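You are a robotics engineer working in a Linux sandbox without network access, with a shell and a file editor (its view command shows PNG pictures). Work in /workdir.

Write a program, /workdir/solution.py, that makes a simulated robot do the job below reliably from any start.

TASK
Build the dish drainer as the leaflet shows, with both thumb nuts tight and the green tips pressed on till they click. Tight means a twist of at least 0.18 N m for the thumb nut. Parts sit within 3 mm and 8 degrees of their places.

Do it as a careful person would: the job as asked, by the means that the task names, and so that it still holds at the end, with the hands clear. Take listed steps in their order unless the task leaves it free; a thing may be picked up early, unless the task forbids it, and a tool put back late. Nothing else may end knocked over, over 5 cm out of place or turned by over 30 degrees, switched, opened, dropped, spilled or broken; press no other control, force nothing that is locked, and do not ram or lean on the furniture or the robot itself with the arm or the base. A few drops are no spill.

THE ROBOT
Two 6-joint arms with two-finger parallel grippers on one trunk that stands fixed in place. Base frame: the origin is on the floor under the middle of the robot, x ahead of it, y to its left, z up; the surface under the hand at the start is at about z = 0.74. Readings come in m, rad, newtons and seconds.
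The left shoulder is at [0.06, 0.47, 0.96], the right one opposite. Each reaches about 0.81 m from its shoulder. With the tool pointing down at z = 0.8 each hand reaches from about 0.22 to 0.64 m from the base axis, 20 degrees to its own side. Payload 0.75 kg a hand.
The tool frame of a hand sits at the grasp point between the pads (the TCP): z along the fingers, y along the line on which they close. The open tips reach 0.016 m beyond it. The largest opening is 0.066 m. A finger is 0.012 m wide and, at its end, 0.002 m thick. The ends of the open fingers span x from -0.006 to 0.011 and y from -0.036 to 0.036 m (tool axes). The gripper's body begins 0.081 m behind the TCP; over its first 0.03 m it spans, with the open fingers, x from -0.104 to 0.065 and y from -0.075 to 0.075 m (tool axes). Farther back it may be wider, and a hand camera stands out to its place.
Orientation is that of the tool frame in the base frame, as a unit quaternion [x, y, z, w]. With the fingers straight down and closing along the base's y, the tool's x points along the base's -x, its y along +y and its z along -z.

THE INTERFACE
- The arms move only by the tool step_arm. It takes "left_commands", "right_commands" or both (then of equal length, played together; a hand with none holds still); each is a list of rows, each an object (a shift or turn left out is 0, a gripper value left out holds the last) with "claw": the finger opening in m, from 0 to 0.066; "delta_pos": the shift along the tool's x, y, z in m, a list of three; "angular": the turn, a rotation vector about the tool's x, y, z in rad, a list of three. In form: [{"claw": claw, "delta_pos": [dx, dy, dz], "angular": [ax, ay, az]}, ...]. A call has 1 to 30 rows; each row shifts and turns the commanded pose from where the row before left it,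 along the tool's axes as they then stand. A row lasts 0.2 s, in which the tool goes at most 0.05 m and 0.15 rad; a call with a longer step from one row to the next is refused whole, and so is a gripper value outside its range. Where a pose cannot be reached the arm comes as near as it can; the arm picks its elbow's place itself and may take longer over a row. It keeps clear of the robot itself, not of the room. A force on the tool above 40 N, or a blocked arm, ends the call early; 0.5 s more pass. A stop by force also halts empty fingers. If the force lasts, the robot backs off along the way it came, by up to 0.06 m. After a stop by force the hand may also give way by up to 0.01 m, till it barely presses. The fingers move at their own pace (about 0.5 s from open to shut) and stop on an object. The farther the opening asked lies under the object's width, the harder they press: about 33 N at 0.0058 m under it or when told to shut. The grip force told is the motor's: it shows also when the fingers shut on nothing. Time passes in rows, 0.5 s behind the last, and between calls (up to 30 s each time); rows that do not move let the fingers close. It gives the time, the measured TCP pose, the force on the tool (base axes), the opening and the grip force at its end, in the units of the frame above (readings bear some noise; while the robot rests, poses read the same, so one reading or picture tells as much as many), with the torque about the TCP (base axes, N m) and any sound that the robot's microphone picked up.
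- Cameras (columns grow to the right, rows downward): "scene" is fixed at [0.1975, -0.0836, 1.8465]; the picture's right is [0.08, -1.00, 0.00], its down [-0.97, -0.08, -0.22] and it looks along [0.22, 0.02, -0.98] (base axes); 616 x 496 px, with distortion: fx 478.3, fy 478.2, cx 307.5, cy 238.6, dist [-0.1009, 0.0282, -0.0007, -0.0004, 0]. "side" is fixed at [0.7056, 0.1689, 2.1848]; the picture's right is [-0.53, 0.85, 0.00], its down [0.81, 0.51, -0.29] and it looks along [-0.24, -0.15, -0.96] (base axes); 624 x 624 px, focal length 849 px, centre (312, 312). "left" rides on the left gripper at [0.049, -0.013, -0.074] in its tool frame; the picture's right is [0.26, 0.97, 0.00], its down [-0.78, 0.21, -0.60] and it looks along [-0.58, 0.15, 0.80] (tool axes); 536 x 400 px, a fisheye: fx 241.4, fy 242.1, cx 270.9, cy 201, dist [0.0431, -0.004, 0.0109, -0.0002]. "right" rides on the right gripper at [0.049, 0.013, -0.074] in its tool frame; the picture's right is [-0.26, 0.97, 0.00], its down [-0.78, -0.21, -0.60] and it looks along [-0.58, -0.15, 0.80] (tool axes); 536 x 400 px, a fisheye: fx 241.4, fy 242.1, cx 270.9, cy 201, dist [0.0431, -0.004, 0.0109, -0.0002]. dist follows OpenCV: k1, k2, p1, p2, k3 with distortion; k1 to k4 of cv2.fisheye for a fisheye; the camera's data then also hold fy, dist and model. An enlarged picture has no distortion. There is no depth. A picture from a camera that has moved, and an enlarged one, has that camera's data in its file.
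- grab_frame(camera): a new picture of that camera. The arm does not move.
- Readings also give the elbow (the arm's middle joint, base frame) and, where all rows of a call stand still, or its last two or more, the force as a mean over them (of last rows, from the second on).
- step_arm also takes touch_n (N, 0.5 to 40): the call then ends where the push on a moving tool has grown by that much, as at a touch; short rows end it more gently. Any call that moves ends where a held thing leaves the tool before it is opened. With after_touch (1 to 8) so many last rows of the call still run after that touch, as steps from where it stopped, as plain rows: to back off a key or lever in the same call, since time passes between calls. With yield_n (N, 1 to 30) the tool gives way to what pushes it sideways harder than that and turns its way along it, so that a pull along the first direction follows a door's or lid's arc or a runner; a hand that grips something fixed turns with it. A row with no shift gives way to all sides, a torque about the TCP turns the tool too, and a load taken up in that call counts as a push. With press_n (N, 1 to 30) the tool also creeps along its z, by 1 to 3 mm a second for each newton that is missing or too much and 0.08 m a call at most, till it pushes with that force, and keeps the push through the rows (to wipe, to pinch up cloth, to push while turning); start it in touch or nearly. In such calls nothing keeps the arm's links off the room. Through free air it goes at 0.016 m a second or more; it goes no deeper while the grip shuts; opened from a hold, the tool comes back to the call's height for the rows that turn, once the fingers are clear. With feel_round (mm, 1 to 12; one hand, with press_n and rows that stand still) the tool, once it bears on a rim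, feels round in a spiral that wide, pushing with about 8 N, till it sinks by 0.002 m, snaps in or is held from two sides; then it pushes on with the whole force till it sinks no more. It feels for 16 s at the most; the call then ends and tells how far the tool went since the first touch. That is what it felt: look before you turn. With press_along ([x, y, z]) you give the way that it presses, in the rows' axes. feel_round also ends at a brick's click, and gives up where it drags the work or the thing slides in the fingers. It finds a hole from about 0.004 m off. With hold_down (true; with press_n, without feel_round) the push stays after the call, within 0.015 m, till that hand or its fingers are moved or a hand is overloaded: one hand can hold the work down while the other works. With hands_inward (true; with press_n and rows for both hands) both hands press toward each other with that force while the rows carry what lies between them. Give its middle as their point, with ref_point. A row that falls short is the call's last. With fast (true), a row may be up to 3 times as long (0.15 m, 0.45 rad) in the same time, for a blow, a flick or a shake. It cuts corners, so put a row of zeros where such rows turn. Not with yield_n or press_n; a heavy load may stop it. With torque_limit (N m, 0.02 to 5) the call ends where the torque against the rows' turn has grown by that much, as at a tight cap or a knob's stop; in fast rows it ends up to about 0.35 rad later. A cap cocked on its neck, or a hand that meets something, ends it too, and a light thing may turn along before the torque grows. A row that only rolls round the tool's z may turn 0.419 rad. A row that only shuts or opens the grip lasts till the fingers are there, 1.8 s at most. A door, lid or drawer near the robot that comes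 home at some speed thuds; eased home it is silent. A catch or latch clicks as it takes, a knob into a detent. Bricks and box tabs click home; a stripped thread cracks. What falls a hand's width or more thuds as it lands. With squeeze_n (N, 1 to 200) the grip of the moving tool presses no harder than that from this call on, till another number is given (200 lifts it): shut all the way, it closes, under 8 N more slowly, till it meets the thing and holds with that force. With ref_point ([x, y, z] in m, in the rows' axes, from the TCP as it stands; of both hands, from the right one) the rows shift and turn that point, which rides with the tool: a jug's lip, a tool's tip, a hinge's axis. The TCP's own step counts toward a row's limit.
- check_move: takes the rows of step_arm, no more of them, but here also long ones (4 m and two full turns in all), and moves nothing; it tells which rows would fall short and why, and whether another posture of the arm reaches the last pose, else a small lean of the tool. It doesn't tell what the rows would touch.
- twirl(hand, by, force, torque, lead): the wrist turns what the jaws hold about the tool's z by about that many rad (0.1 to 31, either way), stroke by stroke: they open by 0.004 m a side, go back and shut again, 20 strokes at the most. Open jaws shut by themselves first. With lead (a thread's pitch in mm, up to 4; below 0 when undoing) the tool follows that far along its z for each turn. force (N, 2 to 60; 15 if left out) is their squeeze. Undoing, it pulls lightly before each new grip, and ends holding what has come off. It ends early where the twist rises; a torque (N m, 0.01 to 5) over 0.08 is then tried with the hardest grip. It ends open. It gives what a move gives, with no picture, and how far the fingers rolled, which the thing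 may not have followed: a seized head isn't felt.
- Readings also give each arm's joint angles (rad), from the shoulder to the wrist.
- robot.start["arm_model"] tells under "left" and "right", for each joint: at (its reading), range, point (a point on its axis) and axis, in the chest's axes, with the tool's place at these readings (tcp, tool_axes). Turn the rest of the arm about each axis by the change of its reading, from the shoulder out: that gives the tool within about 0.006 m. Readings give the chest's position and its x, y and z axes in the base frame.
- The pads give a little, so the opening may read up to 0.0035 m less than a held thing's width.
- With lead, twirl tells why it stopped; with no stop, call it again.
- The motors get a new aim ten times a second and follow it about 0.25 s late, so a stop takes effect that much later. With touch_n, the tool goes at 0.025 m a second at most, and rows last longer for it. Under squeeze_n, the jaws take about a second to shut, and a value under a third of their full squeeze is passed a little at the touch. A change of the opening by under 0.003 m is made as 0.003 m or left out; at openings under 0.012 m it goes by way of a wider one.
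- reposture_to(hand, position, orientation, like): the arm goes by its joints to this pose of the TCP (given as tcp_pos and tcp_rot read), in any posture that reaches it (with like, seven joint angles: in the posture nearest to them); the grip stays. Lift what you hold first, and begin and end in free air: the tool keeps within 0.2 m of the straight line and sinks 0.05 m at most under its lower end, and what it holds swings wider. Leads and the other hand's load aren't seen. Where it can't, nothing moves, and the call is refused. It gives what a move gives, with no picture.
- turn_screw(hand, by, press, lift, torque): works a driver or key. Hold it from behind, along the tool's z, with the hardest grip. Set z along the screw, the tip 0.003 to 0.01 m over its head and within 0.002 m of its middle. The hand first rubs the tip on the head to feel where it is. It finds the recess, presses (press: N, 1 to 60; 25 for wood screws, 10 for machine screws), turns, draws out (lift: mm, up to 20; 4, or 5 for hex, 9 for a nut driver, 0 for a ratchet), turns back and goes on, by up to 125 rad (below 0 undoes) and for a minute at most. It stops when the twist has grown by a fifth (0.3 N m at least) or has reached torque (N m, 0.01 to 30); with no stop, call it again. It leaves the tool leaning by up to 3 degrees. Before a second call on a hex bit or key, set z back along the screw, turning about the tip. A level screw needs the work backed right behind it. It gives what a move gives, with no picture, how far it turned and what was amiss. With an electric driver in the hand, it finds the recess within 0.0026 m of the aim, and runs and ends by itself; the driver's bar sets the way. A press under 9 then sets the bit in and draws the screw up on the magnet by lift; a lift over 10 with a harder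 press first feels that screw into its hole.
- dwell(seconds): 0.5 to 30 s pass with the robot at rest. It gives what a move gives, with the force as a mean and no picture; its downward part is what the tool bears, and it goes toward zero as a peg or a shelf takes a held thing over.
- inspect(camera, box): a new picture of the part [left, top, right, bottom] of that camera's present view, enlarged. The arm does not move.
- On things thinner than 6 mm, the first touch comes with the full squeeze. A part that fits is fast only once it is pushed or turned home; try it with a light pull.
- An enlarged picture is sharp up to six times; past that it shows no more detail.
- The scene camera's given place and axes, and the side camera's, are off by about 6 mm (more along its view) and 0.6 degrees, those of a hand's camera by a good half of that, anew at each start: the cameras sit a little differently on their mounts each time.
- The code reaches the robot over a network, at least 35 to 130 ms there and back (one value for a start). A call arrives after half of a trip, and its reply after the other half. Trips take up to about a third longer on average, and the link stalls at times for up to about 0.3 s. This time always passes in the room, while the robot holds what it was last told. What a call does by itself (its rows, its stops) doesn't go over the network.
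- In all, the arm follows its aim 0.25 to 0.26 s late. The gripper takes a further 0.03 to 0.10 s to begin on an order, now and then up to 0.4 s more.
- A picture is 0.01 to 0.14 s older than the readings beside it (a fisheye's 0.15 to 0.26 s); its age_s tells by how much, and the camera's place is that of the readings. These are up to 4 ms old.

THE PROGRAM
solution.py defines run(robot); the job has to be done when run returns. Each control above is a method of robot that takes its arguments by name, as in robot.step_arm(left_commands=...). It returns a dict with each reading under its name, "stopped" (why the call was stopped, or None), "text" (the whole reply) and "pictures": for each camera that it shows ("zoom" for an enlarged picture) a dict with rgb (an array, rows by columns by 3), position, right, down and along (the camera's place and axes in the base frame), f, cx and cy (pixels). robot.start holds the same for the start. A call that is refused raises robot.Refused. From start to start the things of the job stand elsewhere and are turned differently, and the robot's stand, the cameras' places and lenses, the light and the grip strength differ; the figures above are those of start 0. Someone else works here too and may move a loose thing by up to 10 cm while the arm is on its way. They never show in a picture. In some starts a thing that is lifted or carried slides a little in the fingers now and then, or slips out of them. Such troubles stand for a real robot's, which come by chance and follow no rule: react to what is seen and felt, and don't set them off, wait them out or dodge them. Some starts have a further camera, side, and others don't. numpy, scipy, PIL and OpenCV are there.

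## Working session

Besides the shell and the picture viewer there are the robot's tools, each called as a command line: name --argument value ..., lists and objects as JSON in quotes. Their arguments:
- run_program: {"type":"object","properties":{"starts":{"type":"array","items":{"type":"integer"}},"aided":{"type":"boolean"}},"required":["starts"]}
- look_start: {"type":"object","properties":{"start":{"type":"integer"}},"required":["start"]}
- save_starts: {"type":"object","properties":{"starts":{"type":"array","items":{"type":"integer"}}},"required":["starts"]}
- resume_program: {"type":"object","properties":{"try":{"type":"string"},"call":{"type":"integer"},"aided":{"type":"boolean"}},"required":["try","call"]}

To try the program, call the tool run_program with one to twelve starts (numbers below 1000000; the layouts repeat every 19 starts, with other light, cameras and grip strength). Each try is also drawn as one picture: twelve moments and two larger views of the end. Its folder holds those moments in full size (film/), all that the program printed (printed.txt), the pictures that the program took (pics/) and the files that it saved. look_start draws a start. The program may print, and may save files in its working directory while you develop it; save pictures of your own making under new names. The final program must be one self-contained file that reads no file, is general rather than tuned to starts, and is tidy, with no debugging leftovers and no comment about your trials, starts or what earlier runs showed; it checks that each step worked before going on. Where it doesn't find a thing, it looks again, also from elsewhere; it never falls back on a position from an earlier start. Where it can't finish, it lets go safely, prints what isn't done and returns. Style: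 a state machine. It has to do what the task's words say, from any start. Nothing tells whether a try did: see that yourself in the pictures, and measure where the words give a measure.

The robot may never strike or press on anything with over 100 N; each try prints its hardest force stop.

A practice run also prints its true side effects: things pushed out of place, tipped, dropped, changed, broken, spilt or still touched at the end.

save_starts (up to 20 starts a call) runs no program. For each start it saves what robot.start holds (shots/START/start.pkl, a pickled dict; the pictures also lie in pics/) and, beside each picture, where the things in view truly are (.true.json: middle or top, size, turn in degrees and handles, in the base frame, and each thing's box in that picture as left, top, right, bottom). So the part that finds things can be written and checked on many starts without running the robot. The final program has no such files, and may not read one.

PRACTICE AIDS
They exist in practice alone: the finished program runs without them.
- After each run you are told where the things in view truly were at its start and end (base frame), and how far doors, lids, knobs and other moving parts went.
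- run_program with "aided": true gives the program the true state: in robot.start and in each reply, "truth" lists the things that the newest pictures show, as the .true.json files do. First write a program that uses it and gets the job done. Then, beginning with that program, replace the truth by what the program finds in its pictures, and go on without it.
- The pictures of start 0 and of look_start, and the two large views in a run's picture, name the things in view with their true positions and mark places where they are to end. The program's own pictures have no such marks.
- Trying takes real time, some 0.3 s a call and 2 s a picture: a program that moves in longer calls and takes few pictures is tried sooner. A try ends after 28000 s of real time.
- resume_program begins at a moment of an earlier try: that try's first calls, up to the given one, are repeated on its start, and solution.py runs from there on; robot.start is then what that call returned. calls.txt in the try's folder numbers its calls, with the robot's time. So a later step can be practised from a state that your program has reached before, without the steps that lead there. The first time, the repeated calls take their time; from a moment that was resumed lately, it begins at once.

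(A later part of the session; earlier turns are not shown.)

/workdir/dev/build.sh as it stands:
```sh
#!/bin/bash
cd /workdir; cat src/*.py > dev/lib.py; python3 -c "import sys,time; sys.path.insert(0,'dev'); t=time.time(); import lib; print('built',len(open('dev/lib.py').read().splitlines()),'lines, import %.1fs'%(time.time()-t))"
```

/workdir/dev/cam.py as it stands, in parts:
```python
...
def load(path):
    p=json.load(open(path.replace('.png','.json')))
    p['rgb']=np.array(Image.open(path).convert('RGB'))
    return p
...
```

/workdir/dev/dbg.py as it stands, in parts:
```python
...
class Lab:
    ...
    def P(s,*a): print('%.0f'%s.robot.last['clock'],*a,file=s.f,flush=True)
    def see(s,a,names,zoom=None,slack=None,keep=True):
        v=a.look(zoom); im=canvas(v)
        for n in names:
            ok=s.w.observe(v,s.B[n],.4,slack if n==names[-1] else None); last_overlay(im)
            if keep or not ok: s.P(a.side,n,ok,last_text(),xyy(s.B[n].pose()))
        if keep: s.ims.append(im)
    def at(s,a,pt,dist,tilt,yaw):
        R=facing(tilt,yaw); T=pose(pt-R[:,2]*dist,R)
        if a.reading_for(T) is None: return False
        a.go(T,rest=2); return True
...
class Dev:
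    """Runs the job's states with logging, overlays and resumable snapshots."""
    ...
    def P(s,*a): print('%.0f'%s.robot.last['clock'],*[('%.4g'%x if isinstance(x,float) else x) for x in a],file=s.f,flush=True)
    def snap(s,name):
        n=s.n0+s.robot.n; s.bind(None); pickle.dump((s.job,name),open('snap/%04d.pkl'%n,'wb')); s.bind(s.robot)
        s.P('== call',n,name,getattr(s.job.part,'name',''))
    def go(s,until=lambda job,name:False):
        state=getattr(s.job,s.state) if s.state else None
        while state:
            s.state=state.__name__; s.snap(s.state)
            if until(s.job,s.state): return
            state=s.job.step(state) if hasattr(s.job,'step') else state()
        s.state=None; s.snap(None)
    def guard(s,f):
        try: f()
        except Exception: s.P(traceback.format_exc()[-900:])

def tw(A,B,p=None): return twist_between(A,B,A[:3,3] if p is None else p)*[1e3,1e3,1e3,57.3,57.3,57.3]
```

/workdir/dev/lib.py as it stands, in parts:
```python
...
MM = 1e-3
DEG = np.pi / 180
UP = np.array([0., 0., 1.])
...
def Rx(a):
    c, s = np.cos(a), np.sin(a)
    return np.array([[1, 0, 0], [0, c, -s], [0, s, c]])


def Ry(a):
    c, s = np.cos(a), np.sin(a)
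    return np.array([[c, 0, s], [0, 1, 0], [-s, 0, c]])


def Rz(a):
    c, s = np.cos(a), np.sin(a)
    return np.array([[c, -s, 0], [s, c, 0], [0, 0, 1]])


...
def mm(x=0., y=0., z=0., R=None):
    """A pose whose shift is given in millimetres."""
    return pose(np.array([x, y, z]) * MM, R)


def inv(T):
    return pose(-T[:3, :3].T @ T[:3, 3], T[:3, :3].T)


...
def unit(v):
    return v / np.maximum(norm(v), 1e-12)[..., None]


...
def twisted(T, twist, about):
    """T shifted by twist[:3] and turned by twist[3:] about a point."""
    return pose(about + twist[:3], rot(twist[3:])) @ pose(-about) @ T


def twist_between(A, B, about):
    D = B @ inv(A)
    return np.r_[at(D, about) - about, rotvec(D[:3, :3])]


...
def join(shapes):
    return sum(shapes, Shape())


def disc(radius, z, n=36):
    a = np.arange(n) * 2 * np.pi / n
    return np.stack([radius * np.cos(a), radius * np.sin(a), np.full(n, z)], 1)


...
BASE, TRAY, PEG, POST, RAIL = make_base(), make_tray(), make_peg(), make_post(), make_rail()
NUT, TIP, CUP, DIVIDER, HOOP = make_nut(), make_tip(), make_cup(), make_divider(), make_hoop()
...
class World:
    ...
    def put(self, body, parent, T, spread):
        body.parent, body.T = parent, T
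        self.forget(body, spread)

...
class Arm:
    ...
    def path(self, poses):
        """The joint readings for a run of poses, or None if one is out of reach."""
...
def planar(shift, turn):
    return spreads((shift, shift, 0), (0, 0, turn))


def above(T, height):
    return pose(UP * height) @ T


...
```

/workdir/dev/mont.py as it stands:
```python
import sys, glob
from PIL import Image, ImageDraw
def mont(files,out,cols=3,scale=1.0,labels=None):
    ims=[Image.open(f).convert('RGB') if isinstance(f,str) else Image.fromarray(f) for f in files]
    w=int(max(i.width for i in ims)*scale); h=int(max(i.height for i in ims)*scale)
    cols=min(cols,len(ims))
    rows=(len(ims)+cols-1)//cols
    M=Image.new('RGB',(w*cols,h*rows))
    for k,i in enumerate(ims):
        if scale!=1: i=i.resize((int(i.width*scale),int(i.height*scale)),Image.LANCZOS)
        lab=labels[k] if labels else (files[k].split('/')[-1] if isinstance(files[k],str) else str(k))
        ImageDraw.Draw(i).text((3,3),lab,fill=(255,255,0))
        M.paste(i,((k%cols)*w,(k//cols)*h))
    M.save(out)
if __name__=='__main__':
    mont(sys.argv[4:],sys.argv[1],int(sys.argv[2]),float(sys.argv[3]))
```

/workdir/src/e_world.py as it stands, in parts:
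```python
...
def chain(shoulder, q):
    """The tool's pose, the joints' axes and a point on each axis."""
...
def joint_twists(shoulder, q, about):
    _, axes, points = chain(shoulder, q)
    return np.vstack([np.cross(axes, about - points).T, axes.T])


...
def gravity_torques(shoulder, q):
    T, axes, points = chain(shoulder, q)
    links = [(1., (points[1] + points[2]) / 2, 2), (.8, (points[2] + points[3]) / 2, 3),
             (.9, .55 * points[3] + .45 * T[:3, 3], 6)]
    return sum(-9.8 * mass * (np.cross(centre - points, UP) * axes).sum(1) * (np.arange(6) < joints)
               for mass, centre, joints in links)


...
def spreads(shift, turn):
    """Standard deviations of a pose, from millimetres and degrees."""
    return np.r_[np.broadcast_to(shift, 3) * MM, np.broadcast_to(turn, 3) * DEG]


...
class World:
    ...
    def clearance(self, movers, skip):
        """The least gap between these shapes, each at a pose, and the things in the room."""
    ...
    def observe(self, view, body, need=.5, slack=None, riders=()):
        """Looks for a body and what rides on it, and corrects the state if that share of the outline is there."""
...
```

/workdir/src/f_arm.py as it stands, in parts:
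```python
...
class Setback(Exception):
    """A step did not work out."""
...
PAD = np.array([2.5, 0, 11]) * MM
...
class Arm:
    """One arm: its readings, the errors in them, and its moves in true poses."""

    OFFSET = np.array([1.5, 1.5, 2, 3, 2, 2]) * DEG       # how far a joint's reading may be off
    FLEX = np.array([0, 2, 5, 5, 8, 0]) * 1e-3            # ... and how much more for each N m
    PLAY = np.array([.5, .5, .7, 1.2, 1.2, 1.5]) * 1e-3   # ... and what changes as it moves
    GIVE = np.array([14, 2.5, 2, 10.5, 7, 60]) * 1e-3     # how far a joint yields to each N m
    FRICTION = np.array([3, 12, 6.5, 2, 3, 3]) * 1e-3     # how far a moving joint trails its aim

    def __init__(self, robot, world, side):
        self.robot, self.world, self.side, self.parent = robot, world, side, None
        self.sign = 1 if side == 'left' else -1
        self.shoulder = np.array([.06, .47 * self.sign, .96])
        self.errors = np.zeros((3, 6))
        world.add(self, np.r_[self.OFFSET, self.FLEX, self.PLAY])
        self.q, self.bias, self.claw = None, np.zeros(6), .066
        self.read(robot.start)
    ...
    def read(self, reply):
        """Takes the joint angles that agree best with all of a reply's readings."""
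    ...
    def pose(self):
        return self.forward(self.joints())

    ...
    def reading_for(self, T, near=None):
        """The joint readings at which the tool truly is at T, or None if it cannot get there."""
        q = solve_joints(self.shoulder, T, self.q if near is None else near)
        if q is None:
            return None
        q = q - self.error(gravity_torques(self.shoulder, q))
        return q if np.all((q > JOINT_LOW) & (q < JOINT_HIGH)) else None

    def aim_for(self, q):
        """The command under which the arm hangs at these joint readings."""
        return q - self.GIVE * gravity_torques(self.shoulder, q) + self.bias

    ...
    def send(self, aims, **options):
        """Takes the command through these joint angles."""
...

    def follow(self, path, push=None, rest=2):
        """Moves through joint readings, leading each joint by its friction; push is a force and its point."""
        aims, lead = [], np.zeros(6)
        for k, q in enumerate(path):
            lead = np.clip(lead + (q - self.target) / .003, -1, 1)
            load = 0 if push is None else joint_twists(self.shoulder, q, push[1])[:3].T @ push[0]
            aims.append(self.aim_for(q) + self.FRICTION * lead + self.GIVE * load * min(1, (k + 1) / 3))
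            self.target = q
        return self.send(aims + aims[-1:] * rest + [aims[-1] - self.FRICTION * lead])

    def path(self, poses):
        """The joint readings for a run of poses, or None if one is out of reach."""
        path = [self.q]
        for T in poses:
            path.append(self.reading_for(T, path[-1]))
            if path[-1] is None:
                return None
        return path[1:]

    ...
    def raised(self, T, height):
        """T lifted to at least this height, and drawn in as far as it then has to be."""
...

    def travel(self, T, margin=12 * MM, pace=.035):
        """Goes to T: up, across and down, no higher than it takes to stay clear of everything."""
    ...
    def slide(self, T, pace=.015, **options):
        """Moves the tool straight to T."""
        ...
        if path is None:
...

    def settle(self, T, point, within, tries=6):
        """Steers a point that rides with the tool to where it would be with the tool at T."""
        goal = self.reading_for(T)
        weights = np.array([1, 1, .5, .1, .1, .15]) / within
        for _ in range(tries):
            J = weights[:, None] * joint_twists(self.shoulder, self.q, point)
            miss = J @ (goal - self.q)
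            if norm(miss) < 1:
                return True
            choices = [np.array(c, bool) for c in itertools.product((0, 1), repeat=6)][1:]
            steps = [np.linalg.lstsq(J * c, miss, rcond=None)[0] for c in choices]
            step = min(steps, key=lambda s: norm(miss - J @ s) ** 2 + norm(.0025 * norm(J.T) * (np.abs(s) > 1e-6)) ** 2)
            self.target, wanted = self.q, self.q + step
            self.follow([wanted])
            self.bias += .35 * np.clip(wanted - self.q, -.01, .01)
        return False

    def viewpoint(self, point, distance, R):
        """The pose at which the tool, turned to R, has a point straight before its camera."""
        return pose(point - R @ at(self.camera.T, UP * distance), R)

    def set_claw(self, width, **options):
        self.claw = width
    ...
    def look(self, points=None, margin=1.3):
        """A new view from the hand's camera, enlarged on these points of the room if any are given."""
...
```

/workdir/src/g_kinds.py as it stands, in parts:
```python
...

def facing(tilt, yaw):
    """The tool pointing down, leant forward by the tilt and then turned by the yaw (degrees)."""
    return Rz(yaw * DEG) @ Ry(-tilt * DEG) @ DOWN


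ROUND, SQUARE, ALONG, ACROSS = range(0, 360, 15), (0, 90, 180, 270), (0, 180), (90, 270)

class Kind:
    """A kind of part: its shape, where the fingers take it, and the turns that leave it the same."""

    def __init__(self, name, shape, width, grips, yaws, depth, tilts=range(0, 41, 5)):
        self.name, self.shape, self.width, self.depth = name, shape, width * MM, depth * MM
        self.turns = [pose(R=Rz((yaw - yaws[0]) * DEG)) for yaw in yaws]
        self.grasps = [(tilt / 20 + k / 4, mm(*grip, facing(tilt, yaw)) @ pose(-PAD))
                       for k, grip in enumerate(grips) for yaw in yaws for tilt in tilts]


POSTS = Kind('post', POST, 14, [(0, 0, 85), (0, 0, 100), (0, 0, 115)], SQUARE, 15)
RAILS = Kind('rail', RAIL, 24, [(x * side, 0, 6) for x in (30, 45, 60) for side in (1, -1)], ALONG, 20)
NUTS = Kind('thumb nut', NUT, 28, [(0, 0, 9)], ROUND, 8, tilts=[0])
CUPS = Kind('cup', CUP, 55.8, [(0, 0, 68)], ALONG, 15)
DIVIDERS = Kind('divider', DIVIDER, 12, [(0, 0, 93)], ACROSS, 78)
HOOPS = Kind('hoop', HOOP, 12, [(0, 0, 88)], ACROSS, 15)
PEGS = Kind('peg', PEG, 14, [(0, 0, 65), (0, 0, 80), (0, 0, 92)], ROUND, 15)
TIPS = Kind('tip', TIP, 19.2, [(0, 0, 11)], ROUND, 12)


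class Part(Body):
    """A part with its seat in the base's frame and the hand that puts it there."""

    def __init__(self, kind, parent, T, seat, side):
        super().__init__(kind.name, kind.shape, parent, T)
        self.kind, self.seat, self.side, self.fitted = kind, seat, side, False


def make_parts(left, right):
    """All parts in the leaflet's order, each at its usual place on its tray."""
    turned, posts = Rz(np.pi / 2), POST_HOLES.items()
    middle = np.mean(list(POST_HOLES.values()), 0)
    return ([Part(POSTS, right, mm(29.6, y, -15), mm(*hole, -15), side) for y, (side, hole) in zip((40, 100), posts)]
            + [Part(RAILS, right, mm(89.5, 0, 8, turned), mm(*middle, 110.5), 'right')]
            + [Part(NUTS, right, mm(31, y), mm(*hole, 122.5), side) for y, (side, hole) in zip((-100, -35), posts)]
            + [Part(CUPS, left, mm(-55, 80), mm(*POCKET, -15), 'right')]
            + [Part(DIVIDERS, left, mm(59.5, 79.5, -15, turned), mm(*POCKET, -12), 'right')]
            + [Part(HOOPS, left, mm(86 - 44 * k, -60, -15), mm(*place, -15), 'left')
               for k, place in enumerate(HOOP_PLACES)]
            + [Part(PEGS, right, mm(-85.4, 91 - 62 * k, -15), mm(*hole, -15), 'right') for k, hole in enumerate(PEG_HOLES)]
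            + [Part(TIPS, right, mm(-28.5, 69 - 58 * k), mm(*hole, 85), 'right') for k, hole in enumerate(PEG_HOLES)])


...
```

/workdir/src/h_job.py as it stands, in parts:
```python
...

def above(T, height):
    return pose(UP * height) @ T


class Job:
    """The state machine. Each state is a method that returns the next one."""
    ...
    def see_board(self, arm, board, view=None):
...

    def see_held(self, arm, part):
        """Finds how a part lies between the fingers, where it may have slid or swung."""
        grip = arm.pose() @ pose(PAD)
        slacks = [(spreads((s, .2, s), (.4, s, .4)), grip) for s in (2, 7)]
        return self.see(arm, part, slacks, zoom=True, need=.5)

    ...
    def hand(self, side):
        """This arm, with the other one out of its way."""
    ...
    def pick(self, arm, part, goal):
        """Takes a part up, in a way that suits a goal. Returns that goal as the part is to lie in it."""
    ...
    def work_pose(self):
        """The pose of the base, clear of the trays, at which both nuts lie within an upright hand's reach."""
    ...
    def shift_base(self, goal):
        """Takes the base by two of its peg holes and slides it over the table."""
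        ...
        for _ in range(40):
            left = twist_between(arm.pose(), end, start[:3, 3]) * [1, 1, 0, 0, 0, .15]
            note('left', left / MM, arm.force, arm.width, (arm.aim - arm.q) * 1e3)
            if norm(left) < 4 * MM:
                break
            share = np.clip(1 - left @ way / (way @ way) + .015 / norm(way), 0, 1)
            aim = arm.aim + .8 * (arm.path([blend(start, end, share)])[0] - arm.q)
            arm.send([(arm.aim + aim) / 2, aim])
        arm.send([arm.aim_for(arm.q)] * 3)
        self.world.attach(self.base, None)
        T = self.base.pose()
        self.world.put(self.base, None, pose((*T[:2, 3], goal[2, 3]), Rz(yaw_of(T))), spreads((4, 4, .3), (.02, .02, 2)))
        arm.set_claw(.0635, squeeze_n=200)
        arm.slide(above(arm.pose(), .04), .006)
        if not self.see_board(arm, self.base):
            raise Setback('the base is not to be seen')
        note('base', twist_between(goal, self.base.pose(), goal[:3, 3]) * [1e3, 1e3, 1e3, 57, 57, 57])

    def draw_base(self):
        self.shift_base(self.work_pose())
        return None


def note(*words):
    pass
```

```bash
cd /workdir; cat > dev/fr2.py <<'E'
import pickle,numpy as np,sys
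np.set_printoptions(precision=1,suppress=True,linewidth=170)
for run in sys.argv[1:]:
  D=pickle.load(open('/workdir/runs/%s/D.pkl'%run,'rb')); print(run)
  for reach in sorted({d[0] for d in D}):
   for rest in (2,5):
    E=[d for d in D if d[0]==reach and d[1]==rest]; dq=np.array([d[3]-d[2] for d in E])*1e3; er=np.array([d[4]-d[3] for d in E])*1e3
    o=[]
    for j in (0,1,2,4):
        X=np.c_[np.ones(len(E)),np.clip(dq[:,j]/3,-1,1)]; c=np.linalg.lstsq(X,er[:,j],rcond=None)[0]; o.append('j%d b%5.1f f%5.1f s%4.1f'%(j,*c,(er[:,j]-X@c).std()))
    print(reach,rest,' | '.join(o),'tau',E[0][5][[1,2,4]])
E
python3 dev/fr2.py 019_start0 019_start1
```

```text
019_start0
0.3 2 j0 b  1.2 f -0.2 s 1.5 | j1 b  0.3 f  2.6 s 2.7 | j2 b -0.2 f  0.8 s 3.0 | j4 b  2.4 f  0.8 s 2.8 tau [4.1 3.4 0. ]
0.3 5 j0 b  0.8 f -0.5 s 1.5 | j1 b  2.0 f  2.4 s 2.4 | j2 b -2.3 f  1.7 s 1.9 | j4 b  4.0 f -0.0 s 2.4 tau [4.1 3.5 0. ]
0.42 2 j0 b  0.0 f  0.1 s 1.3 | j1 b -0.7 f -1.4 s 1.4 | j2 b -0.2 f  1.7 s 2.1 | j4 b  2.5 f -0.6 s 2.3 tau [ 6.6  3.6 -0. ]
0.42 5 j0 b -0.4 f -0.0 s 1.2 | j1 b -0.7 f -0.4 s 2.1 | j2 b -0.6 f  1.5 s 2.8 | j4 b  3.3 f -0.3 s 2.4 tau [ 6.6  3.6 -0. ]
0.55 2 j0 b  0.5 f  0.6 s 1.3 | j1 b  0.6 f -3.8 s 1.7 | j2 b -5.6 f  0.5 s 4.2 | j4 b  4.6 f -1.3 s 2.6 tau [ 9.2  3.8 -0. ]
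0.55 5 j0 b  0.1 f  0.2 s 0.7 | j1 b  2.7 f -2.3 s 3.6 | j2 b -7.6 f  1.9 s 5.1 | j4 b  5.2 f  1.0 s 3.7 tau [ 9.2  3.8 -0. ]
0.6 2 j0 b  0.0 f  1.3 s 1.2 | j1 b  2.9 f -2.5 s 2.1 | j2 b -9.0 f  2.1 s 3.4 | j4 b  5.0 f  0.1 s 3.3 tau [9.2 4.  0.3]
0.6 5 j0 b  0.2 f  1.3 s 0.8 | j1 b  3.1 f -3.0 s 2.9 | j2 b -6.9 f  0.6 s 6.4 | j4 b  4.7 f -0.3 s 5.2 tau [9.1 4.  0.3]
019_start1
0.3 2 j0 b  0.0 f  0.1 s 1.3 | j1 b  2.5 f  2.4 s 0.9 | j2 b -1.9 f -0.6 s 1.8 | j4 b  3.1 f -0.7 s 2.1 tau [4.1 3.4 0. ]
0.3 5 j0 b  1.3 f -0.8 s 1.4 | j1 b  2.3 f  2.5 s 1.5 | j2 b -2.9 f -0.0 s 2.2 | j4 b  3.7 f  0.9 s 2.5 tau [ 4.1  3.5 -0. ]
0.42 2 j0 b  1.1 f -0.5 s 1.1 | j1 b  0.9 f -0.3 s 1.8 | j2 b -3.1 f -1.6 s 2.3 | j4 b  3.3 f -0.1 s 2.0 tau [ 6.6  3.6 -0. ]
0.42 5 j0 b  0.2 f -1.1 s 1.0 | j1 b  1.3 f -1.0 s 1.9 | j2 b -4.9 f -0.6 s 2.2 | j4 b  4.1 f -0.0 s 2.0 tau [ 6.6  3.6 -0. ]
0.55 2 j0 b  0.6 f -0.0 s 0.8 | j1 b  1.1 f -3.1 s 2.2 | j2 b -7.8 f  2.6 s 3.8 | j4 b  5.6 f  1.4 s 3.0 tau [9.2 3.8 0. ]
0.55 5 j0 b  0.2 f -0.9 s 0.7 | j1 b  0.1 f -3.0 s 2.2 | j2 b -4.8 f  2.5 s 4.6 | j4 b  4.3 f  0.2 s 5.4 tau [ 9.2  3.8 -0. ]
0.6 2 j0 b -0.1 f  0.8 s 0.7 | j1 b  0.5 f -3.1 s 2.0 | j2 b -3.8 f  1.3 s 3.4 | j4 b  4.2 f -0.3 s 3.2 tau [9.2 4.  0.3]
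0.6 5 j0 b -0.6 f -1.1 s 0.9 | j1 b  1.1 f -3.6 s 2.4 | j2 b -3.7 f  0.8 s 3.8 | j4 b  2.3 f -0.8 s 3.1 tau [9.1 4.  0.3]
```

```bash
cd /workdir; cat > dev/fr3.py <<'E'
import pickle,numpy as np,sys
sys.path.insert(0,'/workdir/dev'); from lib import *
np.set_printoptions(precision=1,suppress=True,linewidth=220)
S=np.array([.06,-.47,.96])
for run in sys.argv[1:]:
  D=pickle.load(open('/workdir/runs/%s/D.pkl'%run,'rb')); print(run)
  for reach in (.42,.55):
    E=[d for d in D if d[0]==reach]; o=[]
    for d in E:
        A,B,C=(chain(S,d[k])[0] for k in(2,3,4)); R=Rz(d[3][0]).T
        e=twist_between(B,C,B[:3,3])*1e3; m=twist_between(A,B,A[:3,3])*1e3
        o.append(np.r_[R@m[:3],R@e[:3],(R@e[3:])[1],(d[3]-d[2])[2]*1e3,(d[4]-d[3])[[1,2,4]]*1e3])
    o=np.array(o)
    for n,k in(('mv r',0),('mv z',2),('er r',3),('er t',4),('er z',5),('pitch',6),('dq2',7),('e2',9),('e4',10)): print(reach,'%5s'%n,' '.join('%4.0f'%x if k in(0,2,6,7,9,10) else '%4.1f'%x for x in o[:26,k]))
E
python3 dev/fr3.py 019_start0
```

```text
019_start0
0.42  mv r    1    0    1    0    1    0   -1   -3    4    0    1    1    2    2   -2    0    2   -0    2   -1    3   -0   -1   -1    3   -1
0.42  mv z    3   -5   10  -15   13   -7    7   -9    4   -6   10  -15    8   -5    3   -6    6  -11   10   -5   11  -13    9  -10    6   -6
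0.42  er r -0.1 -0.5 -0.1 -0.4  0.6 -0.4  0.3 -1.3 -0.0 -1.3 -1.3 -2.0 -0.2 -0.5 -0.7 -0.5  0.1 -1.9  1.3 -2.2 -0.1 -1.7  1.1 -0.7  0.8 -0.6
0.42  er t -0.1  0.2 -0.1 -0.0 -0.1 -0.2 -1.3 -0.9 -0.4 -0.6 -0.5 -0.7  0.2  0.5  0.0 -0.8 -0.4 -0.3 -0.6 -0.2  0.3 -0.5  0.4  0.0  1.0  0.2
0.42  er z -0.4  0.2 -0.7 -0.3  0.3  0.5  1.6 -0.1  1.3  0.9  1.7  0.4  0.1  1.4  0.6  0.1  0.0  0.3  0.9 -0.8  0.4  0.7 -0.3  0.5  0.6  0.1
0.42 pitch    1    3    1    3   -1    2    0    4    0    4    2    5    1    1    3    4    2    0   -3    5    3    5    1    5   -0    0
0.42   dq2   -8    9  -18   29  -26   11   -5   30  -23   12  -22   24  -19   -0    7   12  -16   22  -26   12  -29   28   -7   21  -20   14
0.42    e2    1   -1    1   -0   -2   -0   -5    2   -3    1    1    4    0   -1   -1   -1   -2    8   -5    7   -3    1   -5   -2   -4    2
0.42    e4   -1    4   -1    2   -0    3    6    3    4    6    6    5    1    4    5    4    2   -2    1    1    5    7    2    7    2   -0
0.55  mv r    0    0    1    0   -0   -3   -1    7   -5    0   -1   -2    5  -11   10   -4    0   -0   -1   -1   -3    1    1   -0    0   -1
0.55  mv z    8  -13   12   -9    4   -9    7  -10   10   -7    7   -8    9   -7    6   -8   10   -8   13  -11    4   -5    7  -10   10   -8
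0.55  er r -0.0 -0.7 -0.2  0.6  0.2  0.5  0.3  0.7 -0.5  1.0  1.9 -0.7  0.0 -0.6  0.6  0.2  0.2  1.2  0.9  0.6 -0.2 -0.4  1.0  0.2  1.2  0.6
0.55  er t -0.1  0.3  0.0  0.3  0.4  0.1  0.6  0.3  0.5  0.5  0.5  0.3  0.2  0.9 -0.7 -0.2  1.3  0.1 -0.3 -0.4 -0.8 -0.8 -0.4 -1.1 -0.1 -0.1
0.55  er z  0.5  1.4 -0.6  3.1  0.7  1.0 -3.4  1.4 -3.7  2.7  1.4 -1.3  1.7 -0.9  2.9 -5.1 -3.1  2.7 -0.2  1.3 -1.5  1.4  1.8 -0.5  0.9  0.4
0.55 pitch    1    2    2   -4   -2    2    8   -1    7   -3   -4    3   -1    7   -0    7    6   -3    5    1    6    2   -1    4   -1   -3
0.55   dq2  -26   33  -30   25  -13   44   -0  -29   18   25  -13   30  -67  115  -90   57  -13   30  -26   44   17   18  -16   23  -21   28
0.55    e2   -3   -1   -1   -5   -1  -10   -9   -7   -0   -9  -14    4   -3   -5  -12   -4   -5  -11  -17  -10   -5   -4  -11   -9  -11   -2
0.55    e4    3    5    2    4   -0    8    6    5    1    6    5   -2    3    8   11   -0    3    7   13    8    6    7    7    8    5   -1
```

```bash
cd /workdir; python3 - <<'E'
p='src/f_arm.py'; s=open(p).read()
s=s.replace("    FRICTION = np.array([3, 12, 6.5, 2, 3, 3]) * 1e-3     # how far a moving joint trails its aim\n",
"    FRICTION = np.array([3, 5.3, 4, 2, 3, 3]) * 1e-3      # how far a moving joint trails its aim\n    DRAG = np.array([0, 1.1, .5, 0, 0, 0]) * 1e-3         # ... and how much more for each N m\n")
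old=s[s.index("    def follow("):s.index("    def path(")]
new='''    def follow(self, path, pushes=None, rest=2):
        """Moves through joint readings, each joint led by its friction; pushes are a force and its point for each."""
        aims, lead = [], np.zeros(6)
        for k, q in enumerate(path):
            lead = np.clip(lead + (q - self.target) / .003, -1, 1)
            load = np.zeros(6) if pushes is None else joint_twists(self.shoulder, q, pushes[k][1])[:3].T @ pushes[k][0]
            trail = lead * (self.FRICTION + self.DRAG * np.abs(gravity_torques(self.shoulder, q)))
            aims.append(self.aim_for(q) + self.GIVE * load + trail)
            self.target = q
        reply = self.send(aims + aims[-1:] * rest + [aims[-1] - trail * (pushes is None)])
        if pushes is None and self.synced and np.abs(self.target - self.q).max() < .02:
            self.bias += .12 * (self.target - self.q)
        return reply

'''
s=s.replace(old,new)
s=s.replace("            self.bias += .35 * np.clip(wanted - self.q, -.01, .01)\n","")
open(p,'w').write(s)
E
dev/build.sh
cat > solution.py <<'E'
import sys; sys.path.insert(0,'/workdir/dev')
from dbg import *
def run(robot):
    d=Dev(robot,[('017_start0',59),('017_start3',65)]); j=d.job; w=j.world
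    arm=j.arms['right']; part=j.parts[1]
    def entry(): return above(j.base.pose()@part.seat,.015)
    def frame():
        y=unit(arm.pose()[:3,1]*[1,1,0]); return pose(entry()[:3,3],np.c_[np.cross(y,UP),y,UP])
    def err(): return tw(np.eye(4),inv(frame())@part.pose()@inv(entry())@frame())
    def sight(base=True):
        v=arm.look(at(entry(),np.vstack([disc(22,0,8),disc(8,35,8)])*MM))
        if base: w.observe(v,j.base,.7,(planar(.3,.1),))
        w.observe(v,part,.5,(spreads((.5,.1,.5),(.2,1.5,.2)),arm.pose()@pose(PAD)))
        return err()
    def tool(x,y,z,lx=0,ly=0):
        F=frame(); return F@mm(x,y,z,Rx(-ly*DEG)@Ry(lx*DEG))@inv(F)@entry()@inv(part.T)
    def push(steps,rest=2):
        F=frame(); arm.target=arm.q
        return arm.follow(arm.path([tool(*s[0]) for s in steps]),[(F[:3,:3]@s[1],F[:3,3]) for s in steps],rest)
    def ramp(a,b,fa,fb,n): return [(np.array(a)+(np.array(b)-a)*t,np.array(fa)+(np.array(fb)-fa)*t) for t in np.arange(1,n+1)/n]
    def f():
        for k in range(16):
            ly=10; lx=(0,5)[k%2]; sx=-.8*(lx>0); sy=-2
            arm.slide(tool(0,-8,14),.005); sight()
            arm.slide(tool(sx,sy,5,lx,ly),.005); d.P(k,'hover',sight(False))
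            push(ramp((sx,sy,5,lx,ly),(sx,sy,-1.2,lx,ly),(0,0,0),(0,0,0),3)+ramp((sx,sy,-1.2,lx,ly),(sx,sy,-1.2,lx,ly),(0,0,0),(0,0,-1.5),1))
            d.P('down ',err(),sight(False))
            push(ramp((sx,sy,-1.5,lx,ly),(-sx,.3,-2.2,lx,ly),(0,0,-1.5),(0,2.5,-1.5),5))
            d.P('drag ',err(),sight(False))
            push(ramp((0,.3,-2.2,lx,ly),(0,0,-3.5,0,0),(0,2.5,-1.5),(0,1,-3),4)+ramp((0,0,-3.5,0,0),(0,0,-7,0,0),(0,1,-3),(0,0,-3),3))
            e=err(); d.P('right',e,sight(False),'IN' if e[2]<-3 else 'out')
            arm.slide(above(arm.pose(),.015),.004)
        d.snap(None)
    d.guard(f)
E
```

```text
built 1125 lines, import 0.5s
```

resume_program --try "017_start0" --call 59

```text
start 0: the program ran to its end; ended at 344 s after 176 calls; force stops 0; side effects: dryer post0 is still touched; picture: runs/020_start0/film.png
truly, at the start (base frame, m): dish drainer base middle [0.457, 0.007, 0.752], turned -87.0 degrees; plate hoop middle [0.418, 0.415, 0.793], turned -90.0 degrees; plate hoop middle [0.418, 0.371, 0.793], turned -90.0 degrees; plate hoop middle [0.418, 0.327, 0.793], turned -90.0 degrees; plate hoop middle [0.418, 0.283, 0.793], turned -90.0 degrees; plate hoop middle [0.418, 0.239, 0.793], turned -90.0 degrees; bottle peg middle [0.354, -0.245, 0.801], turned -88.0 degrees; bottle peg middle [0.416, -0.243, 0.801], turned -88.0 degrees; bottle peg middle [0.478, -0.24, 0.801], turned -88.0 degrees; bottle peg middle [0.54, -0.238, 0.801], turned -88.0 degrees; rail post middle [0.553, -0.352, 0.818], turned -88.0 degrees; rail post middle [0.493, -0.355, 0.818], turned -88.0 degrees; cloth rail middle [0.456, -0.416, 0.774], turned 2.0 degrees; cutlery cup middle [0.558, 0.38, 0.8], turned -90.0 degrees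; cup divider middle [0.555, 0.265, 0.795], turned 0.0 degrees; peg tip middle [0.346, -0.303, 0.771], turned -88.0 degrees
truly, at the end (base frame, m): dish drainer base middle [0.368, -0.007, 0.752], turned -103.0 degrees; plate hoop middle [0.418, 0.415, 0.793], turned -90.0 degrees; plate hoop middle [0.418, 0.371, 0.793], turned -90.0 degrees; plate hoop middle [0.418, 0.327, 0.793], turned -90.0 degrees; plate hoop middle [0.418, 0.283, 0.793], turned -90.0 degrees; plate hoop middle [0.418, 0.239, 0.793], turned -90.0 degrees; bottle peg middle [0.354, -0.245, 0.801], turned -88.0 degrees; bottle peg middle [0.416, -0.243, 0.801], turned -88.0 degrees; bottle peg middle [0.478, -0.24, 0.801], turned -88.0 degrees; bottle peg middle [0.54, -0.238, 0.801], turned -88.0 degrees; rail post middle [0.442, -0.062, 0.84], turned -13.0 degrees; rail post middle [0.493, -0.355, 0.818], turned -88.0 degrees; cloth rail middle [0.456, -0.416, 0.774], turned 2.0 degrees; cutlery cup middle [0.558, 0.38, 0.8], turned -90.0 degrees; cup divider middle [0.555, 0.265, 0.795], turned 0.0 degrees; peg tip middle [0.346, -0.303, 0.771], turned -88.0 degrees
```

```bash
cd /workdir; grep -v "see " runs/020_start0/out.txt | cut -c1-150 | sed 's/  */ /g'
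```

```text
108 0 hover [-0.93 -1.02 2.13 -9.77 0.03 0.04]
110 down [ 1.2 -1.79 -0.02 -10.18 -0.15 0.26] [ 0.76 -2.05 0.17 -10.4 0.06 0.16]
113 drag [-0.17 1.11 -3.23 -9.99 0.07 0.23] [ 0.28 0. -3.02 -10.67 -0.12 0.09]
115 right [ -1.12 0.32 -10.99 -0. -0.02 0.24] [ 0.47 0.16 -10.97 -0.13 -1.04 0.21] IN
123 1 hover [-1.19 -0.27 1.14 -9.81 5.22 -0.32]
125 down [ 0.58 -0.5 -3.72 -10.02 4.72 -0.3 ] [ 0.83 -0.48 -3.77 -10.03 4.48 -0.28]
128 drag [ 0.41 -0.32 -3.48 -10.15 5.05 -0.57] [ 0.47 -0.34 -3.49 -10.17 4.97 -0.56]
131 right [ -0.34 1.11 -10.96 0.15 -0.02 0.25] [ 0.47 0.58 -10.88 -0.15 -0.41 0.19] IN
138 2 hover [ 0.9 -0.3 2.25 -9.85 0.02 0.27]
140 down [ 0.55 -2.4 -0.14 -10.23 -0.22 -0.1 ] [ 0.56 -2.31 0.02 -10.17 -0.22 -0.07]
143 drag [ 0.49 0.65 -2.96 -10.16 -0.12 0.04] [ 0.66 -0.31 -2.73 -10.76 -0.19 -0.07]
146 right [ 0.02 0.26 -11.34 0.14 0.12 0.13] [ 0.23 0.5 -11.35 0.26 0.06 0.15] IN
154 3 hover [-0.84 -1.67 4.52 -9.95 4.81 -0.11]
156 down [ 1.11 -2.14 0.85 -10.38 4.43 -0.39] [ 0.39 -1.68 0.77 -10.1 4.88 -0.4 ]
158 drag [ 0.53 -0.14 -2.64 -10.16 4.91 -0.67] [ 0.9 -0.28 -2.4 -10.31 4.62 -0.56]
161 right [ 0.2 0.85 -9.15 0.17 -0.28 0.28] [ 0.77 0.43 -9.07 -0.03 -0.48 0.22] IN
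168 4 hover [-0.23 -2.01 4.77 -9.94 -0.03 0.29]
171 down [ 0.54 -2.36 0.32 -10.19 -0.31 -0.14] [ 0.59 -2.27 0.47 -10.14 -0.33 -0.04]
173 drag [ 0.49 0.12 -3.66 -10.29 0.02 0.01] [ 0.95 -0.42 -3.54 -10.63 -0.26 -0.04]
176 right [ -0.52 0.52 -10.28 0.15 -0.19 0.03] [ 0.43 0.45 -10.28 0.09 -0.84 0.01] IN
184 5 hover [ 1.78 -0.75 9.81 -9.96 4.46 -0.5 ]
186 down [ 0.01 -0.87 -4.24 -10.02 5. -0.32] [ 0.71 -0.58 -4.39 -9.88 4.42 -0.26]
188 drag [ 0.76 -0.42 -3.89 -10.21 4.96 -0.78] [ 0.85 -0.5 -3.9 -10.28 4.87 -0.77]
191 right [ 0.1 0.79 -9.14 0.17 -0.1 0.09] [ 0.01 0.44 -9.09 0. 0.42 0.05] IN
199 6 hover [-0.06 -1.35 3.97 -9.8 0.22 0.22]
201 down [ 0.72 -0.76 -0.82 -10.04 -0.28 -0.06] [ 0.75 -0.65 -0.6 -10. -0.28 -0.06]
203 drag [ 0.59 0.19 -1.58 -10.15 -0.01 -0.01] [ 0.65 0.12 -1.49 -10.21 -0.12 -0.01]
206 right [ 0.41 0.54 -8.51 0.18 -0.15 0.03] [ 0.05 0.58 -8.49 0.22 0.45 0.03] IN
214 7 hover [ 0.89 -1.4 6.31 -9.91 4.57 -0.44]
216 down [ 0.48 -2.13 0.16 -10.37 4.95 -0.21] [ 0.43 -2.08 0.15 -10.32 5. -0.25]
218 drag [ 1.3 0.44 0. -10.04 4.85 -0.62] [ 1.18 0.37 -0.19 -10.09 4.88 -0.54]
221 right [ 0.01 0.3 -10.08 0.17 0.05 0.27] [ -0.11 0.43 -10.03 0.26 0.42 0.29] IN
229 8 hover [ 0.89 -1.36 6.2 -9.86 -0.02 0.06]
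231 down [ 0.52 -2.93 0.58 -10.16 -0.11 -0.05] [ 0.51 -2.88 0.79 -10.15 -0.12 -0.06]
234 drag [ 1.35 0.56 0.32 -10.09 0.01 -0.1 ] [ 1.39 0.25 0.04 -10.27 -0. -0.12]
237 right [ 5.02 3.62 0.08 -0.09 -0.54 0.81] [ 4.9 4.73 0.08 0.59 -0.52 0.9 ] out
244 9 hover [ 0.67 -2.19 9.52 -10.14 4.61 -0.35]
246 down [ 0.54 -1.98 0.06 -10.21 4.81 -0.45] [ 0.47 -2.05 -0.03 -10.23 4.85 -0.5 ]
249 drag [ 1.01 0.57 -1.1 -9.97 5. -0.52] [ 1. 0.24 -0.92 -10.19 5.05 -0.56]
252 right [ 0.19 0.64 -9.83 0.1 -0.04 0.02] [ 0.25 -0.17 -9.92 -0.39 -0.03 -0.07] IN
259 10 hover [ 0.88 -0.43 2.74 -9.83 0.08 0.05]
262 down [ 1.31 -1.82 -0.24 -10.15 -0.22 0.05] [ 1.31 -1.73 -0.07 -10.14 -0.21 0.1 ]
264 drag [ 1.42 0.11 -0.71 -10.13 -0.2 -0.08] [ 1.49 0.03 -0.52 -10.26 -0.33 -0.16]
267 right [ 0.33 0.44 -8.56 0.1 -0.13 -0.08] [ 0.22 0.35 -8.54 0.07 -0.03 -0.09] IN
274 11 hover [ -0.03 -2.28 7.09 -10.04 4.69 -0.26]
277 down [ 0.41 -2.18 0.65 -10.3 4.74 -0.47] [ 0.38 -2.15 0.5 -10.23 4.79 -0.46]
279 drag [ 1.14 0.4 -1.99 -10.09 5.07 -0.49] [ 1.06 0.15 -1.86 -10.24 5.14 -0.5 ]
282 right [ 0.22 0.58 -10.08 0.11 -0.06 0.1 ] [ -0.02 0.53 -10.07 0.08 0.35 0.1 ] IN
289 12 hover [ 0.21 -1.72 3.96 -9.95 0.05 0.19]
292 down [ 0.96 -0.84 -1.75 -9.97 -0.05 0.06] [ 1. -0.74 -1.72 -9.9 -0.01 0.08]
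294 drag [ 1.25 -0.19 -1.21 -10.11 -0.3 -0.13] [ 1.35 -0.27 -1.27 -10.18 -0.43 -0.15]
297 right [ 6.33 2.63 0.45 -0.19 -0.83 0.71] [ 8.39 2.63 0.5 -0.19 -2.17 0.6 ] out
304 13 hover [ 0.12 -1. 6.11 -10.24 4.63 -0.34]
307 down [ -0.06 -3.07 1.16 -10.12 4.88 -0.35] [ 0.2 -3.37 1.13 -10.28 4.76 -0.4 ]
309 drag [ 3.23 0.21 0.53 -10.4 4.56 -0.53] [ -2.37 0.29 0.46 -10.42 8.05 -0.68]
312 right [ 3.13 -0.63 -0.64 -0.07 -0.64 0.32] [ 5.05 -0.42 -0.65 0.07 -1.8 0.37] out
319 14 hover [-0. -2.42 5.97 -9.92 -0.22 -0.17]
321 down [ 0.89 -2.38 0.52 -10.19 -0.12 -0.03] [ 0.89 -2.38 0.52 -10.19 -0.12 -0.03]
324 drag [ 2.03 0.33 0.66 -10.25 -0.19 -0.2 ] [-1.65 1.24 0.06 -9.63 2.15 -0.39]
327 right [ 3.53 3.95 -1.08 0.15 -0.44 0.7 ] [ 3.19 4.67 -0.51 0.67 -0.1 1.02] out
334 15 hover [ 0.85 -1.42 9.39 -10. 4.6 -0.4 ]
336 down [ 0.11 -1.87 0.09 -10.08 4.83 -0.66] [ 0.11 -1.84 0.21 -10.07 4.85 -0.67]
339 drag [ 0.45 0.47 -2.06 -10.05 5.19 -0.45] [ 0.51 0.02 -1.84 -10.39 5.16 -0.45]
342 right [-0.06 1.1 -8.51 0.29 0.01 0.28] [ 0.3 0.35 -8.56 -0.15 -0.16 0.19] IN
344 == call 235 None 
```

```bash
cd /workdir; python3 - <<'E'
p='src/g_kinds.py'; s=open(p).read()
old=s[s.index("class Kind:"):s.index("class Part(Body):")]
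new='''class Kind:
    """A kind of part: where the fingers take it, the turns that leave it the same, and how it goes in (mm, degrees)."""

    def __init__(self, name, shape, width, grips, yaws, depth, lean=(0, 0), tilts=range(0, 41, 5)):
        self.name, self.shape, self.width, self.depth, self.lean = name, shape, width * MM, depth, lean
        self.turns = [pose(R=Rz((yaw - yaws[0]) * DEG)) for yaw in yaws]
        self.grasps = [(tilt / 20 + k / 4, mm(*grip, facing(tilt, yaw)) @ pose(-PAD))
                       for k, grip in enumerate(grips) for yaw in yaws for tilt in tilts]


POSTS = Kind('post', POST, 14, [(0, 0, z) for z in (70, 85, 100, 115)], SQUARE, 15, (5, 10), range(0, 71, 5))
RAILS = Kind('rail', RAIL, 24, [(x, 0, 6) for x in (0, 15, -15, 30, -30, 45, -45)], ALONG, 20)
NUTS = Kind('thumb nut', NUT, 28, [(0, 0, 9)], ROUND, 8, tilts=[0])
CUPS = Kind('cup', CUP, 55.8, [(0, 0, 68)], ALONG, 15, (2, 4))
DIVIDERS = Kind('divider', DIVIDER, 12, [(0, 0, 93)], ACROSS, 78)
HOOPS = Kind('hoop', HOOP, 12, [(0, 0, 88)], ACROSS, 15, (0, 12))
PEGS = Kind('peg', PEG, 14, [(0, 0, z) for z in (55, 70, 85)], ROUND, 15, (0, 11))
TIPS = Kind('tip', TIP, 19.2, [(0, 0, 11)], ROUND, 12)


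'''
s=s.replace(old,new)
s=s.replace("mm(*hole, -15), side) for y, (side, hole) in zip((40, 100), posts)]","mm(*hole, -15), 'right') for y, (_, hole) in zip((40, 100), posts)]")
s+='''class Mouth:
    """Moves a held part about the place where it enters its seat.

    Steps are (x, y, z) in mm and leans toward x and y in degrees. x points away from the
    shoulder, y to one side along the line on which the fingers close, z up.
    """

    def __init__(self, arm, part, holder, side=1):
        self.arm, self.part, self.holder, self.side = arm, part, holder, side

    def entry(self):
        return above(self.holder.pose() @ self.part.seat, self.part.kind.depth * MM)

    def axes(self):
        entry = self.entry()
        y = unit((entry @ inv(self.part.T))[:3, 1] * [1, 1, 0])
        x = np.cross(y, UP)
        return np.array([x * np.sign(x @ (entry[:3, 3] - self.arm.shoulder)), y * self.side, UP])

    def tool(self, x=0, y=0, z=0, lean_x=0, lean_y=0):
        axes, entry = self.axes(), self.entry()
        twist = np.r_[[x, y, z] @ axes * MM, np.cross(UP, [lean_x, lean_y, 0] @ axes) * DEG]
        return twisted(entry, twist, entry[:3, 3]) @ inv(self.part.T)

    def offset(self):
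        return self.axes() @ (self.part.pose() - self.entry())[:3, 3] / MM

    def room(self, *step):
        """The gap that hand and part keep at a step; none if the hand cannot get there."""
        T = self.tool(*step)
        if self.arm.reading_for(T) is None:
            return -1
        movers = [(self.arm.shape, T), (self.part.shape, T @ self.part.T)]
        return self.arm.world.clearance(movers, [self.arm, self.part, self.holder])

    def push(self, start, *stages):
        """Goes from a step through stages, each a count of rows, a step and the force to bear with by then."""
        here, steps = np.r_[start, 0, 0, 0], []
        for count, step, force in stages:
            steps += list(np.linspace(here, np.r_[step, force], count + 1)[1:])
            here = steps[-1]
        path, self.arm.target = self.arm.path([self.tool(*step[:5]) for step in steps]), self.arm.q
        if path is None:
            raise Setback(f'the seat of the {self.part.name} lies beyond the hand')
        return self.arm.follow(path, [(step[5:] @ self.axes(), self.entry()[:3, 3]) for step in steps])


'''
s=s.replace('''def facing(tilt, yaw):''','''def above(T, height):
    return pose(UP * height) @ T


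def facing(tilt, yaw):''')
open(p,'w').write(s)

p='src/f_arm.py'; s=open(p).read()
s=s.replace('''    def viewpoint(self''','''    def relax(self):
        """Takes back whatever push the command bears."""
        self.target = self.q
        self.send([self.aim_for(self.q)] * 2)

    def viewpoint(self''')
open(p,'w').write(s)

p='src/h_job.py'; s=open(p).read()
s=s.replace('''def above(T, height):
    return pose(UP * height) @ T


''','')
s=s.replace("arm.send([arm.aim_for(arm.q)] * 3)","arm.relax()")
old=s[s.index("    def draw_base(self):"):s.index("def note(")]
new='''    def draw_base(self):
        self.shift_base(self.work_pose())
        return self.choose

    def choose(self):
        self.part = next((part for part in self.parts if not part.fitted), None)
        return self.fetch if self.part else None

    def fetch(self):
        part = self.part
        arm = self.hand(part.side)
        part.seat = inv(self.base.pose()) @ self.pick(arm, part, self.base.pose() @ part.seat)
        return self.lean_in

    def sight(self, mouth, board):
        """Measures, in one enlarged picture, where the foot of a held part is and where its seat is."""
        arm, part = mouth.arm, mouth.part
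        foot = part.shape.skin[part.shape.skin[:, 2] < 25 * MM]
        view = arm.look(np.vstack([at(mouth.entry(), foot), at(part.pose(), foot)]))
        if board:
            self.world.observe(view, self.base, .7, (planar(.3, .1),))
        self.see_held(arm, part, view)

    def lean_in(self):
        """Leans a part, dips its low edge into the hole, draws it to the wall and sets it upright."""
        arm, part = self.arms[self.part.side], self.part
        lean = part.kind.lean
        mouths = sorted((Mouth(arm, part, self.base, side) for side in (1, -1)),
                        key=lambda mouth: -min(mouth.room(0, 5, 0, *lean), .012))
        mouth = mouths[0]
        arm.travel(mouth.tool(-4, 14, 18))
        if not self.see_board(arm, self.base):
            raise Setback('the base is not to be seen')
        for attempt in range(12):
            self.sight(mouth, True)
            x = self.world.rng.normal(-.6, .15 * min(attempt, 4))
            short = (x - .12 * lean[0], -2)
            arm.slide(mouth.tool(*short, 7, *lean), .005)
            self.sight(mouth, False)
            note('hover', mouth.offset())
            mouth.push((*short, 7, *lean), (4, (*short, -1.2, *lean), (0, 0, 0)), (2, (*short, -1.4, *lean), (0, 0, -1.5)))
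            note('down', mouth.offset())
            mouth.push((*short, -1.4, *lean), (5, (x + .4, .3, -2.2, *lean), (0, 2.5, -1.5)), (1, (x + .4, .3, -2.2, *lean), (0, 2.5, -1.5)))
            note('drag', mouth.offset())
            mouth.push((x + .4, .3, -2.2, *lean), (4, (0, 0, -3.5, 0, 0), (0, 1, -3)), (3, (0, 0, -7, 0, 0), (0, 0, -3)))
            self.sight(mouth, False)
            note('right', mouth.offset(), attempt)
            if mouth.offset()[2] < -4:
                return self.push_home
            arm.relax()
            arm.slide(above(arm.pose(), .012), .004)
            arm.slide(mouth.tool(-4, 14, 18), .007)
        raise Setback(f'the {part.name} did not find its hole')

    def push_home(self):
        arm, part = self.arms[self.part.side], self.part
        mouth = Mouth(arm, part, self.base)
        for force in (4, 8, 14):
            mouth.push((0, 0, mouth.offset()[2], 0, 0), (4, (0, 0, -part.kind.depth, 0, 0), (0, 0, -force)))
            self.sight(mouth, False)
            note('home', mouth.offset(), arm.force)
        return self.let_go

    def let_go(self):
        arm, part = self.arms[self.part.side], self.part
        arm.relax()
        self.world.put(part, self.base, part.seat, spreads((.4, .4, 2), (1, 1, 1)))
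        arm.set_claw(min(part.kind.width + 16 * MM, .066))
        top = part.shape.skin[:, 2].max() + part.pose()[2, 3]
        arm.slide(arm.raised(arm.pose(), top + .03), .008)
        self.see_board(arm, self.base)
        self.see(arm, part, zoom=True)
        note('seated', twist_between(part.seat, part.T, part.seat[:3, 3]) * [1e3, 1e3, 1e3, 57, 57, 57])
        part.fitted = True
        return self.choose


'''
s=s.replace(old,new)
s=s.replace('''    def see_held(self, arm, part):''','''    def see_held(self, arm, part, view=None):''')
s=s.replace('''        slacks = [(spreads((s, .2, s), (.4, s, .4)), grip) for s in (2, 7)]
        return self.see(arm, part, slacks, zoom=True, need=.5)''','''        slacks = [(spreads((s, .1, s), (.3, 2.5 * s, .3)), grip) for s in (.6, 4)]
        return self.see(arm, part, slacks, zoom=True, need=.6, view=view)''')
open(p,'w').write(s)
E
dev/build.sh
cat > solution.py <<'E'
import sys; sys.path.insert(0,'/workdir/dev')
from dbg import *
def run(robot):
    d=Dev(robot); d.guard(lambda:d.go(lambda j,n:j.part and j.part.name=='rail'))
E
cat > dev/o.sh <<'E'
#!/bin/bash
# o.sh RUN [from-pattern] : condensed log
f=/workdir/runs/$1/out.txt
sed -n "/${2:-call}/,\$p" $f | grep -v -e " left \[" | grep -v -E "see .* OK sh (0.[89]|1.0)" | sed 's/  */ /g; s/\[ /[/g' | cut -c1-${3:-130}
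E
chmod +x dev/o.sh
```

```text
built 1249 lines, import 0.5s
```

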